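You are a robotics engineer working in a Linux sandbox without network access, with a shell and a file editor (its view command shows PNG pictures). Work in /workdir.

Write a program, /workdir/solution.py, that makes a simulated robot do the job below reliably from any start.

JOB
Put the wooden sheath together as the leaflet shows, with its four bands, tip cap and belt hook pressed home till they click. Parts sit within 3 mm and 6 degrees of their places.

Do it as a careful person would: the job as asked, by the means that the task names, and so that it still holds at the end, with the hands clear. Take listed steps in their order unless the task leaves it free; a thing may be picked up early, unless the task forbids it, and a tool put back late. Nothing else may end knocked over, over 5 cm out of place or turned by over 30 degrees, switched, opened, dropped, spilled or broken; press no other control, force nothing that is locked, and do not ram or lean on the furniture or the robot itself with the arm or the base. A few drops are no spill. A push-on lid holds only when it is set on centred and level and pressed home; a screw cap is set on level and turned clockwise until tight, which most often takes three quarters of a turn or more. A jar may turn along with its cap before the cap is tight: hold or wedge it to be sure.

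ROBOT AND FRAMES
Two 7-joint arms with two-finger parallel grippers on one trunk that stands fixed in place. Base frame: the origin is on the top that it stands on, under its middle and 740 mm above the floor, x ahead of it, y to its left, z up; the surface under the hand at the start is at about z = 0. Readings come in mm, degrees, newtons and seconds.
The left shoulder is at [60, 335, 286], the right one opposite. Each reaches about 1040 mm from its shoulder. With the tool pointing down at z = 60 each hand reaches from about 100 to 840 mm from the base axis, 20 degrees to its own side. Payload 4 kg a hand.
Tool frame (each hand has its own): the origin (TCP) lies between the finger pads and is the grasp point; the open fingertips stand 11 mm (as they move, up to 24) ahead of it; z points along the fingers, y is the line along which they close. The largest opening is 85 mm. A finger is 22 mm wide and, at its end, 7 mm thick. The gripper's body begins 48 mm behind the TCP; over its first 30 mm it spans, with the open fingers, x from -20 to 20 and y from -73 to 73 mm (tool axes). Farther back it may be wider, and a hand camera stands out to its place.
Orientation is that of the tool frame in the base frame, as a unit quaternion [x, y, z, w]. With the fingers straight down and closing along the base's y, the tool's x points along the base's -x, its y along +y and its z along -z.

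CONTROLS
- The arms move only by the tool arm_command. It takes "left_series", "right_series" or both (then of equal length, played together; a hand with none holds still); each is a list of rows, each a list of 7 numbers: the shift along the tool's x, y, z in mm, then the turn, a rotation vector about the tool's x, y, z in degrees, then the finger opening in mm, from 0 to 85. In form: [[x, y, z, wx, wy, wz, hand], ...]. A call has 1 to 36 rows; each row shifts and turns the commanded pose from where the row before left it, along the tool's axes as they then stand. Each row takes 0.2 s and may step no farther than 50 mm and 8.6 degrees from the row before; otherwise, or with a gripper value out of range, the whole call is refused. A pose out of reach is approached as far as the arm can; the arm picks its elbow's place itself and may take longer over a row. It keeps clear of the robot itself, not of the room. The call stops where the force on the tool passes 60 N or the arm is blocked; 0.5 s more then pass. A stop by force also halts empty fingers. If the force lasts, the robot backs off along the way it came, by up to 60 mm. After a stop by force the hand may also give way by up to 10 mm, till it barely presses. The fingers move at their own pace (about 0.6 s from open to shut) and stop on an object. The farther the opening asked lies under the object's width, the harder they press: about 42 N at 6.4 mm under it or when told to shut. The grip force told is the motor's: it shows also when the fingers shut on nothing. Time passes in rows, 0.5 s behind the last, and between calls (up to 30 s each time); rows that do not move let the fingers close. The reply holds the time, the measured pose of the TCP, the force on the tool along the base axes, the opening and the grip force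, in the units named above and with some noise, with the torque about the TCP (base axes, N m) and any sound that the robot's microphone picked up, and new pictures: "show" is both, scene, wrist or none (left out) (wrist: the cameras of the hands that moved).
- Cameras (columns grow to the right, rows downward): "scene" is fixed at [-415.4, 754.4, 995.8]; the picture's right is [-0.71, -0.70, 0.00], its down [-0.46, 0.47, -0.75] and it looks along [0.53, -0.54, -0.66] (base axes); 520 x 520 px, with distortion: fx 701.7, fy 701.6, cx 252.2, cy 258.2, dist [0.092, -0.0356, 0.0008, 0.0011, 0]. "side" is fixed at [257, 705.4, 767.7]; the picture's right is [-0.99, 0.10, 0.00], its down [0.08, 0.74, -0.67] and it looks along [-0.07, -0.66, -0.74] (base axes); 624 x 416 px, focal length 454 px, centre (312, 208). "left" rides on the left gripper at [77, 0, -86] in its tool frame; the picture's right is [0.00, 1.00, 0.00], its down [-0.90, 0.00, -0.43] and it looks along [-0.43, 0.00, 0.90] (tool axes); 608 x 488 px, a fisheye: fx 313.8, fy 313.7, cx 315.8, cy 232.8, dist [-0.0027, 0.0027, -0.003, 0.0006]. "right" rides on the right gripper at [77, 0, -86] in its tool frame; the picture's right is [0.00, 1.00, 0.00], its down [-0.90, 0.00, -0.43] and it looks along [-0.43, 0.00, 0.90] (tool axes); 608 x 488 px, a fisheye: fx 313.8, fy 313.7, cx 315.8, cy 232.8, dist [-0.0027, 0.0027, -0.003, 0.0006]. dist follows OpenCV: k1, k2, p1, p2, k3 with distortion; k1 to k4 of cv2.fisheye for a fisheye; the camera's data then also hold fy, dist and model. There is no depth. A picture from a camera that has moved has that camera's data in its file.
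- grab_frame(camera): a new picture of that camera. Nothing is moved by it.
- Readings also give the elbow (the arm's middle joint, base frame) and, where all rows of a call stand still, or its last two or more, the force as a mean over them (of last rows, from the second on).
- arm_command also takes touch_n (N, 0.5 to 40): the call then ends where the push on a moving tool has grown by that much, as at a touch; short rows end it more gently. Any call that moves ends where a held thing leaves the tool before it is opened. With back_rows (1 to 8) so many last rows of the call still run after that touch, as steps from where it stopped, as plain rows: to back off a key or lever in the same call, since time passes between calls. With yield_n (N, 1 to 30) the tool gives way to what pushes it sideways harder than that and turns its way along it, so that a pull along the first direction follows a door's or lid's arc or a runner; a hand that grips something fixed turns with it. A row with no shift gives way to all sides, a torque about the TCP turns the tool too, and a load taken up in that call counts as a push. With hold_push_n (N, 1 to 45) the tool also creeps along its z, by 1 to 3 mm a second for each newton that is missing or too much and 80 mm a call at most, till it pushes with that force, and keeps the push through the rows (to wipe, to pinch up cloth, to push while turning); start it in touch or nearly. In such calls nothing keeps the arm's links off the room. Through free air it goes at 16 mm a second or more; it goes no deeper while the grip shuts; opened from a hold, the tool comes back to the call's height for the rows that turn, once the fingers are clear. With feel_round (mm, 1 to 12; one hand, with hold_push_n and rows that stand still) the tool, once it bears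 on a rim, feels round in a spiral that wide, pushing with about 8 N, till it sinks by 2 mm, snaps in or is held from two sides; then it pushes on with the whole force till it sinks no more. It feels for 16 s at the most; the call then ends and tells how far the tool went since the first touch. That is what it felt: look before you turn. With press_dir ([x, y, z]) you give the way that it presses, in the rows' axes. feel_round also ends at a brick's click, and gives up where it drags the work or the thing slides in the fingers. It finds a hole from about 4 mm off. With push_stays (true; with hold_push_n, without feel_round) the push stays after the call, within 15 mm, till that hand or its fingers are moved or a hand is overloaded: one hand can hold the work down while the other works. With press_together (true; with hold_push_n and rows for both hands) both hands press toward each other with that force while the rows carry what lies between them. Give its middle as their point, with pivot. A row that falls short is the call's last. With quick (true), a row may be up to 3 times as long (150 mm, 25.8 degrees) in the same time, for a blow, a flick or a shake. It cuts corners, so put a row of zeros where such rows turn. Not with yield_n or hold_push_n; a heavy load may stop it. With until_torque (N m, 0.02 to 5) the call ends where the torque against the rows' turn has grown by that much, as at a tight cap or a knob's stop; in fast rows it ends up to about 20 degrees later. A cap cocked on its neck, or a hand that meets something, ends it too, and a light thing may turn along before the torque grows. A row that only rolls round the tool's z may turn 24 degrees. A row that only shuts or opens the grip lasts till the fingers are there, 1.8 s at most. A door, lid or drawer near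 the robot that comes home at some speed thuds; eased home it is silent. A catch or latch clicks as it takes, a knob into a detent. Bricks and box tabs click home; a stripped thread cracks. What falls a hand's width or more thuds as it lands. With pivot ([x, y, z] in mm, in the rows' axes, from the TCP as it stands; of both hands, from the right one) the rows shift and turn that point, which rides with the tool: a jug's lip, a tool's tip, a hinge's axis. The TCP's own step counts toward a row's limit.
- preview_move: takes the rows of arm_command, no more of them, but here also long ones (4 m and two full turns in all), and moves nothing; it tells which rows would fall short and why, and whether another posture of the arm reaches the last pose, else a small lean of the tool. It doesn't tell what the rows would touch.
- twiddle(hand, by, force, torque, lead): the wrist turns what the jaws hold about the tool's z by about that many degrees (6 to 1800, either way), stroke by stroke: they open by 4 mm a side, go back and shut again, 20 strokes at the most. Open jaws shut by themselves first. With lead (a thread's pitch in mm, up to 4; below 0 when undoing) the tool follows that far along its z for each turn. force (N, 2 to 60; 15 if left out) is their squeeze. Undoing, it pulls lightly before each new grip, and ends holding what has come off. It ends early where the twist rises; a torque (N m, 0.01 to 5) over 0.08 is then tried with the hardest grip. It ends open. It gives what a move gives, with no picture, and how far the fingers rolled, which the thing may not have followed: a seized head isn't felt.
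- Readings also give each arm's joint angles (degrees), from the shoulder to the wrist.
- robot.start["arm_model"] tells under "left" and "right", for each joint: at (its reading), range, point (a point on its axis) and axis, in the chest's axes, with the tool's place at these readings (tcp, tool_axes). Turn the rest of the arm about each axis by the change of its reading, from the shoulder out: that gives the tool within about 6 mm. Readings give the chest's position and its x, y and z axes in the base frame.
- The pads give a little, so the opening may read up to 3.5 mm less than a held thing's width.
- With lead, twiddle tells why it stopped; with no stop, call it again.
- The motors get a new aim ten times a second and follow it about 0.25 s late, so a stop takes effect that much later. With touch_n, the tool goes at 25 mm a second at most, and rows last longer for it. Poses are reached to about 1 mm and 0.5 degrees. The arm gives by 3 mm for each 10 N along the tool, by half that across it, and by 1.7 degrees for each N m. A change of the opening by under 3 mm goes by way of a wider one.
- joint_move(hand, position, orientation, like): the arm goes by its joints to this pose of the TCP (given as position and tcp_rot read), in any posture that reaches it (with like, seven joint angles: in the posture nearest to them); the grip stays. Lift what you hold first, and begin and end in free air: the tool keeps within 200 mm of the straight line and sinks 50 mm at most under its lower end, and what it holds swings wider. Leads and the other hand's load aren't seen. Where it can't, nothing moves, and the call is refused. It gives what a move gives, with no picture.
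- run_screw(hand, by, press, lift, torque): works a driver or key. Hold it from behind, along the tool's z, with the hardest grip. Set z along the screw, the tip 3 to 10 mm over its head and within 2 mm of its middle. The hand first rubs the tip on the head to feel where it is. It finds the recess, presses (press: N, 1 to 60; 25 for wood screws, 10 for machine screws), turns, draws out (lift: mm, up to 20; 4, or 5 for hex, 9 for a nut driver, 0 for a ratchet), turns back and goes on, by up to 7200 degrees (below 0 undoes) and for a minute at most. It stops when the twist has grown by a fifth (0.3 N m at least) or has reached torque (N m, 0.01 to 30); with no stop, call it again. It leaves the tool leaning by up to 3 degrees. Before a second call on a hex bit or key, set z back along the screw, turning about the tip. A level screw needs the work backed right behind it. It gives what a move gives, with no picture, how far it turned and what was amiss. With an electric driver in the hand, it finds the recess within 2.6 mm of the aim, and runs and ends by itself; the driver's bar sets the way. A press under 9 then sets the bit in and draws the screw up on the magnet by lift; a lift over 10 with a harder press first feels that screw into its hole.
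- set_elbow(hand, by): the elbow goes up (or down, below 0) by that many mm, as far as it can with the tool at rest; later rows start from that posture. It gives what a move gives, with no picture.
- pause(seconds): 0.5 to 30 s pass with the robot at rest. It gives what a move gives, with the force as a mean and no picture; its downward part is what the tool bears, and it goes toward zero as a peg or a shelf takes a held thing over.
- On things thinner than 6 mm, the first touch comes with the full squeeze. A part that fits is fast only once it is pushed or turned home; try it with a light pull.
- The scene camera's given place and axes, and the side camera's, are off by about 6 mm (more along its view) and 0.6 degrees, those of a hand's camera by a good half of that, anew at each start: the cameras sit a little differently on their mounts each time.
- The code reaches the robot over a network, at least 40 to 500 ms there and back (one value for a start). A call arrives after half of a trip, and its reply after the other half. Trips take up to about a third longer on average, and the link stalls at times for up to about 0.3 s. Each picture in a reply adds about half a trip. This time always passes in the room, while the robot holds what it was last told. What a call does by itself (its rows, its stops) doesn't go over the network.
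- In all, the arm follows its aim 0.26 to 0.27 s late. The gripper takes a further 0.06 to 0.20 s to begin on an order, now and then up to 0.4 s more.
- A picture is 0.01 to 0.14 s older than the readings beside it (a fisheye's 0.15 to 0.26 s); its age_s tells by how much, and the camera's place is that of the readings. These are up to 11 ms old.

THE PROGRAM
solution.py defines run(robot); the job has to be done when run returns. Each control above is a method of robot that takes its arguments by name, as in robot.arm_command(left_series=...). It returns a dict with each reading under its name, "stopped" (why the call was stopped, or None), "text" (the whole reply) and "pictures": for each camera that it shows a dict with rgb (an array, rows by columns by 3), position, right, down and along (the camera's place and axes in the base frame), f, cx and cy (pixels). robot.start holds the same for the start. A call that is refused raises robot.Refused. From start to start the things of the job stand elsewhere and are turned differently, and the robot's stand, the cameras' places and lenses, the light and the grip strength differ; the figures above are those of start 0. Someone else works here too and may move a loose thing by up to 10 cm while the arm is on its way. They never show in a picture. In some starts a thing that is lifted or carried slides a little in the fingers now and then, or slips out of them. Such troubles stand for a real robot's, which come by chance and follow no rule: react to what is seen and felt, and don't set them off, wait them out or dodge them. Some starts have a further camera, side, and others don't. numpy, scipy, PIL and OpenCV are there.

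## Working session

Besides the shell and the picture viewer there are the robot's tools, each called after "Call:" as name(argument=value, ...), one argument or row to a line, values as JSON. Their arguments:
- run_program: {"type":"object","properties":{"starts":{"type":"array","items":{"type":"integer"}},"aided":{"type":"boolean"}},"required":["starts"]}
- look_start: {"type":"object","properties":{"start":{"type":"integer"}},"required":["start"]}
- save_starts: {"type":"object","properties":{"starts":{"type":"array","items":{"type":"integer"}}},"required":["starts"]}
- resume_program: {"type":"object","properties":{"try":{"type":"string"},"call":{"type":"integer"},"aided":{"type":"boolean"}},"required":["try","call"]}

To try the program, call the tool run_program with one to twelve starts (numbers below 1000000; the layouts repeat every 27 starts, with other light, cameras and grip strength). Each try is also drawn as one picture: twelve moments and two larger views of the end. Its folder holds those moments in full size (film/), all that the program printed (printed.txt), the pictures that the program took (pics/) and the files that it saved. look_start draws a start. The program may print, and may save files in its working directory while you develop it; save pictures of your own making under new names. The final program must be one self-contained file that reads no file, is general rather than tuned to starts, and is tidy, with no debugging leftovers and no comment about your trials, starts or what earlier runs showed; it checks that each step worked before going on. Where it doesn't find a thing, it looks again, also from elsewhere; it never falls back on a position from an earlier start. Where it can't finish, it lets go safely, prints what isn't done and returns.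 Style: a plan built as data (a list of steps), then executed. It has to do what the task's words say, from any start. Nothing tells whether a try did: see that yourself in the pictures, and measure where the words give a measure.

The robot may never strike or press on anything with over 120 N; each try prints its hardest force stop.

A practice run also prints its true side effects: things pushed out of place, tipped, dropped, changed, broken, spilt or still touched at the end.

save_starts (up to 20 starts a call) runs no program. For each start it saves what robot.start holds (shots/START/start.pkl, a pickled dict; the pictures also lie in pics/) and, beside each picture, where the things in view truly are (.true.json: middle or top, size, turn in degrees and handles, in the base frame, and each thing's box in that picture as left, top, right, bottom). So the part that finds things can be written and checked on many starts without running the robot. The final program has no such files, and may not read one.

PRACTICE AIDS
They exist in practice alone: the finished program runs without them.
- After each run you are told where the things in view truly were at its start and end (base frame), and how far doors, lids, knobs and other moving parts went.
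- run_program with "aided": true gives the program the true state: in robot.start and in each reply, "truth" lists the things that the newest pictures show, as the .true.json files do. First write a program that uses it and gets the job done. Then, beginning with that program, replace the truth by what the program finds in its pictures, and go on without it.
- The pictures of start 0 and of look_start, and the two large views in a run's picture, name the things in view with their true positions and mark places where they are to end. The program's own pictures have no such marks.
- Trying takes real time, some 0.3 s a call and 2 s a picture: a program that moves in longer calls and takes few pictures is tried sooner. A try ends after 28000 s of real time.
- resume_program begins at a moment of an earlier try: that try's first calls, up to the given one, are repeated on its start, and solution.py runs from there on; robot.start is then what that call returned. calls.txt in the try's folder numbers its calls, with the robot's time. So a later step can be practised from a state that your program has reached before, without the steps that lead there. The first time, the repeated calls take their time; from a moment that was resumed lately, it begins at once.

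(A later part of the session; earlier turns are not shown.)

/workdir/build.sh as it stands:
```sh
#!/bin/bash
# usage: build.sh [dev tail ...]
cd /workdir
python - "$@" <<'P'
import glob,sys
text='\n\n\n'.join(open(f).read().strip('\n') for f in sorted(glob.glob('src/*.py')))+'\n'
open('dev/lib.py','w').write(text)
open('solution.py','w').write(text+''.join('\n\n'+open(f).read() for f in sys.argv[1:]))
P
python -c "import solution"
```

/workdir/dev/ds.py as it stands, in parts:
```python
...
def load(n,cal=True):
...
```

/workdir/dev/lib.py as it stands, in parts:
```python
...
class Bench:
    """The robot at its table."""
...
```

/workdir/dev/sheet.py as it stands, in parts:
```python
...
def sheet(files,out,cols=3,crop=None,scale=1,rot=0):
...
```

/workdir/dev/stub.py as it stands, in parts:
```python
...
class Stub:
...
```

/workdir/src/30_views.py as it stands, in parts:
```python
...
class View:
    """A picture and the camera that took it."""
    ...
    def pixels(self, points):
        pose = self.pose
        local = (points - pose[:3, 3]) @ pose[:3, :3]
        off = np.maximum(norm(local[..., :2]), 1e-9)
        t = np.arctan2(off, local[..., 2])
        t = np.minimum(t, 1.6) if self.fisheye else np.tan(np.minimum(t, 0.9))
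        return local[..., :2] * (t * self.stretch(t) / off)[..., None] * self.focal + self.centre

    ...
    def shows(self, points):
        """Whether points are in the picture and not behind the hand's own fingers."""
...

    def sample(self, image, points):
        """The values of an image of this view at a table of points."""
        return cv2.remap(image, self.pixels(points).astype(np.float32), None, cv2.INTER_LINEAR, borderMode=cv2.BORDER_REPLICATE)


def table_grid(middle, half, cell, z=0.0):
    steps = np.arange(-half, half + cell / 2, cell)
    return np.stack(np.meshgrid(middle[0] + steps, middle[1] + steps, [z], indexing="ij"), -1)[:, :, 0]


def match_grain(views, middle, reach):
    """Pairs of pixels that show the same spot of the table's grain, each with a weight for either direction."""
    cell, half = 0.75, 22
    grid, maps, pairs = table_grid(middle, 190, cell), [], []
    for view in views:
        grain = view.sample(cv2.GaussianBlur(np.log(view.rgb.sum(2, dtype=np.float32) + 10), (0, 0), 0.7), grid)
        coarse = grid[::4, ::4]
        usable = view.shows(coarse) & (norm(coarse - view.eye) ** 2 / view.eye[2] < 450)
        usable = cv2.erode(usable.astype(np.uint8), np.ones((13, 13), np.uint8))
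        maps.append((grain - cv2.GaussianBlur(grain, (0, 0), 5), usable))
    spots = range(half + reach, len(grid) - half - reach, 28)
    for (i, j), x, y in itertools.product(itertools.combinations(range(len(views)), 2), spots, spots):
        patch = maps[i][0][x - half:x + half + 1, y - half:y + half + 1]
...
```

```bash
cd /workdir && cat dev/collect.py dev/ds.py dev/stub.py dev/lay.py dev/sheet.py; ls runs | tail -30; ls shots/0 shots/0/pics
```

```text
import pickle, time
class Rec:
    def __init__(s, r): s.r = r; s.start = r.start; s.arm = []; s.pre = []
    def __getattr__(s, n):
        f = getattr(s.r, n)
        def g(**kw):
            out = f(**kw)
            if 'left_position' in out: s.arm.append({k: v for k, v in out.items() if k not in ('pictures', 'truth', 'text')})
            if n == 'preview_move' and 'short' in out['text']: s.pre.append(out['text'].split('(')[1][7:35])
            if n == 'set_elbow': s.pre.append('E')
            if out.get('stopped'): print('  STOP', out['stopped'])
            for t in out.get('truth') or []: TRUTH[(t['name'], tuple(t['centre']))] = t
            if n == 'grab_frame': s.pic = out['pictures'][kw['camera']]
            return out
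        return g
TRUTH = {}
class Dummy:
    def __init__(s, solid): s.solid = solid
    def solids(s): return [s.solid]
def run(robot):
    for t in robot.start['truth']: TRUTH[(t['name'], tuple(t['centre']))] = t
    rec = Rec(robot); b = Bench(rec); log = []
    named = lambda n: [t for t in TRUTH.values() if n in t['name']]
    def look(tag, *a, **k):
        v = b.look(*a, **k)
        if v is None: print('no look', tag, np.round(a[0]))
        else: log.append(dict(tag=tag, hand=v.hand.name, tool=v.tool, w=v.opening, pic=rec.pic))
        return v
    try:
        t = named('leaflet')[0]; b.note_leaflet(shift(*t['centre'][:2]) @ turn(z=t['yaw']))
        n, d = b.wall; along = np.cross(UP, n); print('wall', n.round(), round(d))
        if abs(n[0]) > .5: spots = [(x, y) for y, xs in ((400, (380, 130)), (130, (130, 380)), (-130, (380, 130)), (-400, (130, 380))) for x in xs]
        else: spots = [(x, -n[1] * y) for x, ys in ((130, (-60, 190)), (380, (190, -60)), (630, (-60, 190)), (880, (190, -60))) for y in ys]
        for x, y in spots: look('high', np.array([x, y, 0.]), 380)
        for name in ('back', 'front'):
            t = named(name)[0]; look(name, np.array(t['centre'], float), 240, yaw=(named('front')[0]['yaw'] + 90, True))
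        f = named('front')[0]; c = (np.array(named('back')[0]['centre']) + f['centre']) / 2.
        look('plate', c - 270 * turn(z=f['yaw'])[:3, 0], 240)
        small = [t for t in TRUTH.values() if max(t['size']) < 100]
        while small:
            p = b.active.tool[:3, 3]; t = min(small, key=lambda t: norm(np.array(t['centre']) - p)); small.remove(t)
            v = look(t['name'], np.array(t['centre'], float), 175)
            if 'hook' in t['name']: look('hook side', np.array(t['centre'], float), 175, lean=30, yaw=(t['yaw'] + 90, True))
        for h in sorted(b.hands, key=lambda h: h is not b.active):
            P = np.array([330., -30 * h.side, 0]) if abs(n[0]) > .5 else np.array([420., -n[1] * 100, 0])
            az = np.degrees(np.arctan2(P[1] - 335 * h.side, P[0] - 60))
            for yaw, lean, dist in ((-110, -15, 230), (-60, 15, 190), (0, -15, 170), (60, 15, 230), (110, -15, 190)):
                look('cal', P, dist, lean=lean, yaw=(az + 180 + yaw, False), hands=[h])
    finally:
        pickle.dump(dict(log=log, truth=list(TRUTH.values()), start=robot.start), open('data.pkl', 'wb')); pickle.dump(rec.arm, open('arm.pkl', 'wb'))
        if b.wall: print('views', len(log), 'calls', len(rec.arm), 'elbow gap', min(b.wall[1] - np.array(a[h + '_elbow']) @ b.wall[0] for a in rec.arm for h in ('left', 'right')), 'tucks', rec.pre.count('E'), len(rec.pre) - rec.pre.count('E'), set(rec.pre))
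import sys,pickle,glob; sys.path.insert(0,'/workdir/dev')
from lib import *
from sheet import sheet
np.set_printoptions(suppress=True,linewidth=170,precision=2)
class FH:
    def __init__(s,name): s.name=name; s.mount=np.eye(4); s.side=1 if name=='left' else -1
SETS={}
for f in sorted(glob.glob('/workdir/runs/02[4-6]_start*/data.pkl')):
    n=int(f.split('start')[1].split('/')[0])
    import os
    if os.path.getsize(f)>2e7: SETS[n]=f
def load(n,cal=True):
    D=pickle.load(open(SETS[n],'rb')); H={h:FH(h) for h in('left','right')}; V=[]
    for l in D['log']:
        h=H[l['hand']]; h.tool=l['tool']; h.width=l['w']; v=View(l['pic'],h); v.tag=l['tag']; V.append(v)
    if cal and os.path.exists('/workdir/dev/mounts.pkl'):
        M=pickle.load(open('/workdir/dev/mounts.pkl','rb'))
        for h in H: H[h].mount=M[n][h]
    return V,D['truth'],D['start'],H
import sys,pickle,glob; sys.path.insert(0,'/workdir/dev')
from lib import *
from lay import truth
np.set_printoptions(suppress=True,linewidth=160,precision=1)
class Stub:
    class Refused(Exception): pass
    def __init__(s,n):
        s.start=pickle.load(open(f'/workdir/shots/{n}/start.pkl','rb')); s.state=dict(s.start); s.T={}; s.rows=0
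        for h in('left','right'):
            T=shift(*s.start[h+'_position']); T[:3,:3]=Rotation.from_quat(s.start[h+'_tcp_rot']).as_matrix(); s.T[h]=T
    def arm_command(s,**kw):
        s.state=dict(s.state)
        for h,side in(('left',1),('right',-1)):
            for r in kw.get(h+'_series',[]):
                assert norm(np.array(r[:3]))<=50 and norm(np.array(r[3:6]))<=8.6
                s.T[h]=s.T[h]@from_six(r[:6]); s.state[h+'_gripper_width']=r[6]; s.rows+=1
            T=s.T[h]; s.state.update({h+'_position':T[:3,3],h+'_tcp_rot':Rotation.from_matrix(T[:3,:3]).as_quat(),h+'_elbow':elbow_of(side,T,10)})
        return s.state
    def preview_move(s,**kw): return {'text':'ok'}
    def set_elbow(s,**kw): return s.state
    def grab_frame(s,camera): return s.start
def leaflet(n):
    t=[t for t in truth(n) if 'leaflet' in t['name']][0]; return shift(*t['centre'][:2])@turn(z=t['yaw'])
if __name__=='__main__':
    for n in range(27):
        b=Bench(Stub(n)); b.note_leaflet(leaflet(n)); out=[]
        for h in b.hands:
            b=Bench(Stub(n)); b.note_leaflet(leaflet(n)); h=b.hands[h.side<0]
            try: b.park(h); b.park(h.other); out.append(b.rig.robot.rows)
            except Trouble as e: out.append(str(e))
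        print(n,[b.parks[h][:3,3].round().tolist() for h in b.hands],out)
import json,glob,numpy as np,pickle
def truth(s):
    out={}
    for f in sorted(glob.glob(f'/workdir/shots/{s}/pics/*.true.json')):
        for t in json.load(open(f))['things']:
            out[(t['name'],tuple(t['centre']))]=t
    return list(out.values())
if __name__=='__main__':
    import cv2
    S=np.full((5*330,6*310,3),255,np.uint8)
    for s in range(27):
        oy,ox=(s//6)*330,(s%6)*310
        px=lambda p:(int(ox+155-p[1]*.28),int(oy+300-p[0]*.28))
        cv2.rectangle(S,(ox,oy),(ox+309,oy+329),(200,200,200)); cv2.putText(S,str(s),(ox+4,oy+18),0,.6,(0,0,0),2)
        for c,r in(((0,0),48),((60,330),50),((60,-330),50)): cv2.circle(S,px(c),int(r*.28),(120,120,120),1)
        for t in truth(s):
            c=np.array(t['centre']); n=t['name']; y=np.radians(t['yaw']); X=np.array([np.cos(y),np.sin(y),0]); Y=np.array([-X[1],X[0],0])
            box=lambda a,b,col:cv2.polylines(S,[np.array([px(c+i*a*X+j*b*Y) for i,j in((1,1),(1,-1),(-1,-1),(-1,1))])],True,col,1)
            if 'leaflet' in n: box(210,96,(255,0,0)); cv2.line(S,px(c+210*X+96*Y),px(c-210*X+96*Y),(255,0,0),3)
            elif 'front' in n: box(171,30,(0,140,255)); cv2.circle(S,px(c-150*X),3,(0,0,0))
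            elif 'back' in n: box(171,30,(0,200,0))
            elif 'peg' in n: cv2.circle(S,px(c),2,(0,0,255) if t['tilt']<45 else (255,0,255),-1)
            elif 'band' in n: cv2.putText(S,str({58:1,53:2,48:3,43:4}[int(max(t['size']))]),(px(c)[0]-5,px(c)[1]+5),0,.45,(0,100,160),1)
            elif 'cap' in n: cv2.putText(S,'c',(px(c)[0]-5,px(c)[1]+5),0,.5,(0,100,160),1)
            else: box(25,9,(0,0,120))
    cv2.imwrite('pics/a.png',S)
import sys,glob
from PIL import Image, ImageDraw
def sheet(files,out,cols=3,crop=None,scale=1,rot=0):
    ims=[]
    for f in files:
        im=Image.open(f).convert('RGB') if isinstance(f,str) else Image.fromarray(f)
        if crop: im=im.crop(crop)
        if rot: im=im.rotate(rot)
        if scale!=1: im=im.resize((int(im.width*scale),int(im.height*scale)),Image.BICUBIC)
        if isinstance(f,str): ImageDraw.Draw(im).text((2,2),f.split('/')[-1],fill=(255,255,0))
        ims.append(im)
    w=max(i.width for i in ims);h=max(i.height for i in ims)
    S=Image.new('RGB',(w*cols,h*((len(ims)+cols-1)//cols)))
    for k,i in enumerate(ims): S.paste(i,(w*(k%cols),h*(k//cols)))
    S.save(out)
019_start0
020_start0
021_start0
022_start1
022_start2
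022_start3
022_start4
022_start5
022_start6
023_start0
024_start0
024_start1
024_start8
025_start10
025_start11
025_start12
025_start13
025_start14
025_start2
025_start3
025_start4
025_start5
025_start6
025_start7
025_start9
026_start14
026_start15
026_start18
026_start6
026_start9
shots/0:
pics
start.pkl

shots/0/pics:
000_left.json
000_left.png
000_left.true.json
000_right.json
000_right.png
000_right.true.json
000_scene.json
000_scene.png
000_scene.true.json
000_side.json
000_side.png
000_side.true.json
```

```bash
cd /workdir && cat dev/fit0.py dev/fit1.py; cat dev/e12.py
```

```text
import sys; sys.path.insert(0,'dev')
from cam0 import *
from base1 import pose,rot,rv,rz,unit
from PIL import Image, ImageDraw
SECT=[(0,70,29,28.3,18.5,18.5),(70,135,27,26.2,17.3,17),(135,200,25,23.7,15.7,15.2),(200,260,22.3,20.8,13.9,13.4),(260,315,19.5,17.5,12.2,11.6),(315,335,16.3,13.3,10.2,8.8)]
def half(front,S=SECT):
    out=[]
    for x0,x1,w0,w1,h0,h1 in S:
        if not front: h0=h1=11
        out.append(np.array([(x,s*w,z) for x,w,h in((x0,w0,h0),(x1,w1,h1)) for s in(-1,1) for z in(0,h)],float))
    h=18.5 if front else 11
    for poly in([(0,20),(-7,41.5),(-4.5,44),(12,34.2),(12,20)],[(12,20),(12,34.2),(29,28.7),(29,20)]):
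        out.append(np.array([(x,y,z) for x,y in poly for z in(0,h)],float))
    return out
def silhouette(cam,pieces,T,gap=2.5):
    eye=T[:3,:3].T@(cam.p-T[:3,3]); allv=np.vstack(pieces)-eye; c=unit((allv/np.linalg.norm(allv,axis=1)[:,None]).mean(0))
    a=unit(np.cross(c,[.31,.83,.46])); B=np.stack([a,np.cross(c,a)],1)
    flat=lambda P:((P-eye)@B)/np.maximum((P-eye)@c,1)[:,None]
    P=[];D=[];own=[];hulls=[]
    for k,V in enumerate(pieces):
        q=flat(V); i=cv2.convexHull((q*1000).astype(np.float32),returnPoints=False)[:,0]; j=np.roll(i,-1)
        e=q[j]-q[i]; n=np.stack([e[:,1],-e[:,0]],1); n/=np.linalg.norm(n,axis=1)[:,None]+1e-12; hulls.append((n,(n*q[i]).sum(1)))
        for u,v in zip(i,j):
            d=V[v]-V[u]; m=int(np.ceil(np.linalg.norm(e[list(i).index(u)])*np.linalg.norm(V[u]-eye)/gap))
            if m: P.append(V[u]+d*((np.arange(m)+.5)/m)[:,None]); D.append(np.tile(unit(d),(m,1))); own+=[k]*m
    P=np.vstack(P);D=np.vstack(D);own=np.array(own); q=flat(P); keep=np.ones(len(P),bool)
    for k,(n,o) in enumerate(hulls): keep&=~(((q@n.T-o).max(1)<.002)&(own!=k))
    return P[keep],D[keep]
def xf(T,P): return P@T[:3,:3].T+T[:3,3]
def edges(cam,img,P,D,T,reach):
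    W=xf(T,P); uv=cam.proj(W); t=cam.proj(W+D@T[:3,:3].T*.1)-uv; t/=np.linalg.norm(t,axis=1)[:,None]; n=np.stack([t[:,1],-t[:,0]],1)
    s=np.arange(-reach-1,reach+1.01,.5); g=uv[:,None]+n[:,None]*s[:,None]
    pr=sum(cv2.remap(img,(g+k*t[:,None]).astype(np.float32),None,cv2.INTER_CUBIC,borderMode=cv2.BORDER_REPLICATE) for k in(-1,0,1))/3
    d=pr[:,:-2]-pr[:,2:]; s=s[1:-1]; k=np.clip((d*np.exp(-.5*(s/reach)**2)).argmax(1),1,len(s)-2); r=np.arange(len(P))
    a,b,c=d[r,k-1],d[r,k],d[r,k+1]; sub=np.clip(.25*(a-c)/np.minimum(a-2*b+c,-1e-6),-.5,.5)
    ok=(uv[:,0]>5)&(uv[:,0]<600)&(uv[:,1]>5)&(uv[:,1]<480)&(b>0)
    return uv+n*(s[k]+sub)[:,None],n,b*ok
def woodimg(cam): return cv2.GaussianBlur(cam.rgb.astype(np.float32)@np.float32([1,.5,-.7]),(0,0),.6)
def step(T,x): return T@pose(x[:3],rot(x[3:]))
def fit(cams,pieces,T,sig,feat=woodimg,reaches=(10,6,3,2,2),vis=None):
    sig=np.array(sig,float); T0=T; x=np.zeros(6); imgs=[feat(c) for c in cams]
    for reach in reaches:
        T=step(T0,x); obs=[]
        for c,img in zip(cams,imgs):
            P,D=silhouette(c,pieces,T); e,n,b=edges(c,img,P,D,T,reach)
            if vis: b=b*vis(c,xf(T,P))
            w=np.clip(b/np.percentile(b[b>0],60),0,1); obs.append((c,P,e,n,w))
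        res=lambda x:np.concatenate([((c.proj(xf(step(T0,x),P))-e)*n).sum(1) for c,P,e,n,w in obs]); w=np.concatenate([o[4] for o in obs])
        for _ in range(4):
            r=res(x); J=np.stack([(res(x+d)-r)/1e-3 for d in np.eye(6)*1e-3],1); ww=w**2/(1+(r/(.15*reach))**2)
            x=x-np.linalg.solve((J.T*ww)@J+np.diag(1/sig**2),(J.T*ww)@r+x/sig**2)
    return step(T0,x),obs,res(x),w
def draw(cam,pieces,T,scale=2):
    im=Image.fromarray(cam.rgb).resize((608*scale,488*scale),Image.BICUBIC); d=ImageDraw.Draw(im)
    P,D=silhouette(cam,pieces,T)
    for u,v in (cam.proj(xf(T,P))+.5)*scale: d.point((u,v),fill=(0,0,255)); d.point((u+1,v),fill=(0,255,255))
    return im
FLAT=[30,30,.01,.001,.001,10]
def show(T): return 'p %s yaw %.2f tilt %s'%(T[:3,3].round(2),np.degrees(np.arctan2(T[1,0],T[0,0])),np.degrees(T[2,:2]).round(2))
OFFL=np.array([2.7,0.1,-1.6,0.55,-0.48,0.11])
if __name__=='__main__':
    L=pickle.load(open('runs/004_start0/log.pkl','rb')); cams=[Cam(l['pic'],OFFL) for l in L if l['hand']=='left']
    for i in(3,4,5):
        T,obs,r,w=fit([cams[i]],half(0),pose([216,293,0],rz(-89.2)),FLAT); print(show(T),np.median(abs(r[w>.5])))
    for i in(6,7,8):
        T,obs,r,w=fit([cams[i]],half(1),pose([342.5,239,0],rz(-89.2)),FLAT); print(show(T),np.median(abs(r[w>.5])))
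    c=Cam(pickle.load(open('runs/009_start0/log.pkl','rb'))[-1]['pic'],OFFL)
    T,obs,r,w=fit([c],half(0),pose([216,290,0],rz(-89.2)),FLAT); print(show(T),np.median(abs(r[w>.5])))
    draw(c,half(0),T).crop((0,250,1216,600)).save('pics/a.png')
import sys; sys.path.insert(0,'dev')
from fit0 import *
def rrect(a,b,r,n=3):
    return np.array([(sx*(a-r)+r*np.cos(t),sy*(b-r)+r*np.sin(t)) for k,(sx,sy) in enumerate(((1,1),(-1,1),(-1,-1),(1,-1))) for t in np.radians(90*k+np.linspace(0,90,n+1))])
def band(w,h,r=5,l=15): return [np.array([(x,y,z) for y,z in rrect(w/2,h/2,r) for x in(-l/2,l/2)])]
def cap(w=36,h=25,l=35):
    return [np.array([(x,y,z) for x,a,b in((0,18,12.5),(4,18,12.5),(20,17,11),(27,14,9),(32,9,6),(35,3,2)) for y,z in rrect(a,b,min(5,b))])]
def brassimg(cam):
    c=cv2.GaussianBlur(cam.rgb.astype(np.float32),(0,0),.6); return (c[...,0]+c[...,1]-2*c[...,2])/(c[...,0]+c[...,1]+30)
if __name__=='__main__':
    L=pickle.load(open('runs/004_start0/log.pkl','rb')); cams=[Cam(l['pic'],OFFL) for l in L if l['hand']=='left']
    ims=[]
    for p,yaw,w,h,v in(((380,-199),-110,58,32,(2,6,7)),((229,-82),-100,53,30,(4,5,6,7)),((100,-129),-105,48,28,(4,5)),((269,-124),-75,43,26,(4,6,7))):
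        T,obs,r,ww=fit([cams[i] for i in v],band(w,h),pose([*p,h/2],rz(yaw)),np.array(FLAT)*[1,1,1,1,1,1],brassimg,(6,4,3,2,2)); print(show(T),np.median(abs(r[ww>.5])))
        for i in v[-2:]:
            u,vv=cams[i].proj(T[:3,3])*4; ims.append(np.array(draw(cams[i],band(w,h),T,4).crop((u-190,vv-190,u+190,vv+190))))
    rc=[Cam(l['pic'],np.array([0,-.5,0,.12,-.26,.12])) for l in L if l['hand']=='right']
    T,obs,r,ww=fit([rc[3]],cap(),pose([193,-313,12.5],rz(-112+40)),FLAT,brassimg,(14,10,6,4,3,2,2)); print(show(T),np.median(abs(r[ww>.5])))
    u,vv=rc[3].proj(T[:3,3])*4; ims.append(np.array(draw(rc[3],cap(),T,4).crop((u-190,vv-190,u+190,vv+190))))
    from sheet import sheet; sheet(ims,'pics/a.png',5)
def run(robot):
    b=Bot(robot)
    try:
        b.go('left',pose([330,120,200],down(0))); b.go('right',pose([330,-110,330],down(90,62)))
        for yaw in (0,90):
            for w in (85,50,20,0):
                b.go('left',pose([330,120,200],down(yaw)),g=w,still=4); b.snap('right'); LOG[-1]['other']=b.meas('left'); LOG[-1]['w']=w; b.snap('left'); LOG[-1]['w']=w
    finally: save()
```

View /workdir/start0/pics/000_scene.png

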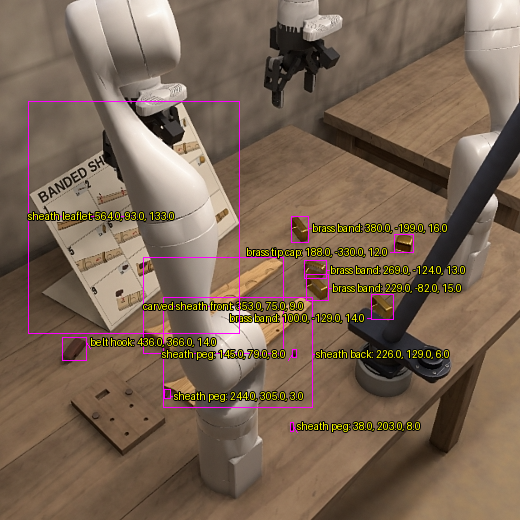

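View /workdir/start0/pics/000_left.png

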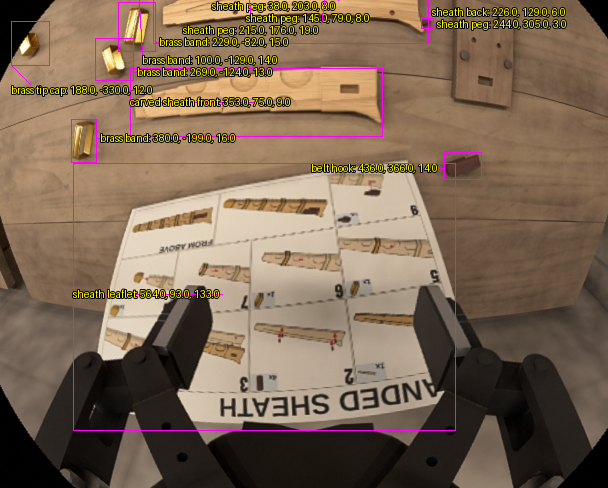

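```bash
cd /workdir && python - <<'P'
import sys; sys.path.insert(0,'dev')
from ds import *
V,T,S,H=load(6)
print([v.tag for v in V])
sheet([v.rgb for v in V[:12]],'pics/a.png',4,scale=.75)
for t in T: print(t['name'],t['centre'],t['size'],t['yaw'],t.get('tilt'))
print(S['pictures'].keys())
P
```

```text
['high', 'high', 'high', 'high', 'high', 'high', 'high', 'high', 'back', 'front', 'plate', 'sheath peg', 'sheath peg', 'belt hook', 'hook side', 'sheath peg', 'brass band', 'brass band', 'brass band', 'brass tip cap', 'brass band', 'sheath peg', 'cal', 'cal', 'cal', 'cal', 'cal', 'cal', 'cal', 'cal', 'cal', 'cal']
sheath back [646.0, 81.0, 6.0] [11.0, 73.0, 342.0] 168.0 90
carved sheath front [583.0, -53.0, 9.0] [342.0, 73.0, 18.0] 175.0 0
sheath peg [570.0, 147.0, 8.0] [6.0, 6.0, 16.0] 24.0 0
sheath peg [738.0, 147.0, 8.0] [6.0, 6.0, 16.0] -166.0 0
sheath peg [832.0, 36.0, 3.0] [6.0, 6.0, 16.0] 70.0 90
sheath peg [818.0, -68.0, 8.0] [6.0, 6.0, 16.0] -76.0 0
brass band [291.0, 8.0, 16.0] [32.0, 58.0, 15.0] -29.0 90
brass band [370.0, 124.0, 15.0] [30.0, 53.0, 15.0] 142.0 90
brass band [256.0, 169.0, 14.0] [28.0, 48.0, 15.0] 177.0 90
brass band [347.0, -76.0, 13.0] [26.0, 43.0, 15.0] 97.0 90
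brass tip cap [180.0, 101.0, 12.0] [25.0, 36.0, 35.0] 16.0 90
belt hook [640.0, 200.0, 14.0] [51.0, 18.0, 27.0] 53.0 0
sheath leaflet [545.0, -254.0, 133.0] [420.0, 193.0, 265.0] -171.0 0
dict_keys(['scene', 'right', 'left', 'side'])
```

View /workdir/pics/a.png

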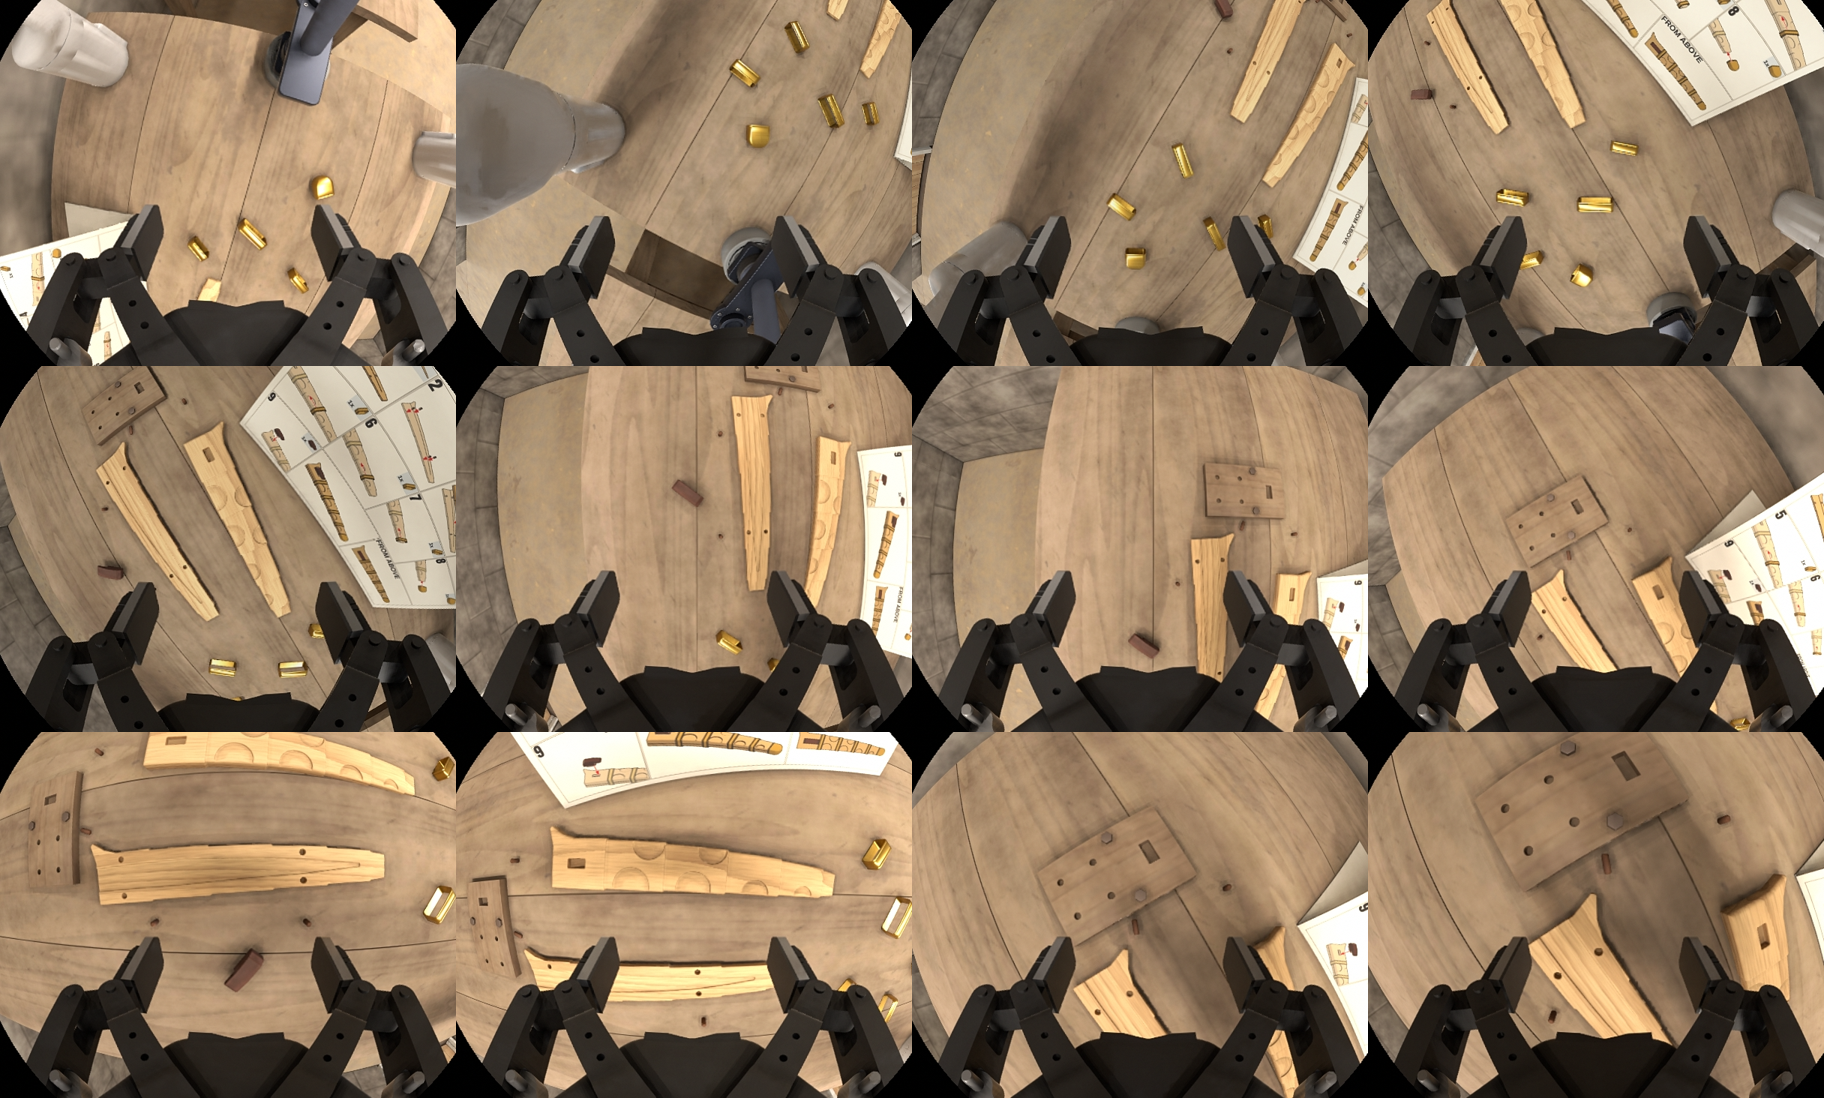

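```bash
cd /workdir && python - <<'P'
import re
s=open('src/30_views.py').read()
s=s.replace('''    def sample(self, image, points):
        """The values of an image of this view at a table of points."""
        return cv2.remap(image, self.pixels(points).astype(np.float32), None, cv2.INTER_LINEAR, borderMode=cv2.BORDER_REPLICATE)
''','''    def sample(self, image, points):
        """The values of an image of this view at a table of points."""
        return values_at(image, self.pixels(points))

    @functools.cached_property
    def tones(self):
        """How much redder, yellower and brighter than the table each pixel is, as logarithms."""
        red, green, blue = np.log(cv2.GaussianBlur(self.rgb.astype(np.float32), (0, 0), 0.7) + 8).transpose(2, 0, 1)
        tones = np.dstack([red - green, green - blue, green])
        spots = table_grid(self.eye if self.hand else (300, 0), 400, 16)
        found = self.sample(tones, spots)[self.shows(spots)]
        warm = found[(found[:, 0] > np.percentile(found[:, 0], 80) - 0.08) & (found[:, 2] > 3.8)]
        return (tones - np.median(warm, 0)).transpose(2, 0, 1)


def values_at(image, pixels):
    return cv2.remap(image, pixels.astype(np.float32), None, cv2.INTER_LINEAR, borderMode=cv2.BORDER_REPLICATE)


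def ramp(value, zero, one):
    return np.clip((value - zero) / (one - zero), 0, 1)
''')
open('src/30_views.py','w').write(s)
P
./build.sh; python - <<'P'
import sys; sys.path.insert(0,'/workdir/dev')
from stub import *
from sheet import sheet
ims=[]
for n in (1,2,8,13,15):
    b=Bench(Stub(n)); S=b.rig.robot.start
    for name in ('scene','left','right'):
        h={'left':b.hands[0],'right':b.hands[1]}.get(name); v=View(S['pictures'][name],h)
        a,bb,L=v.tones
        w=ramp(a,-.06,-.13)*ramp(L,0,.25)
        ims+= [cv2.resize(v.rgb,(304,244)),cv2.resize(np.dstack([w*255]*3).astype(np.uint8),(304,244))]
sheet(ims,'/workdir/pics/a.png',6)
P
```

```text
(no output)
```

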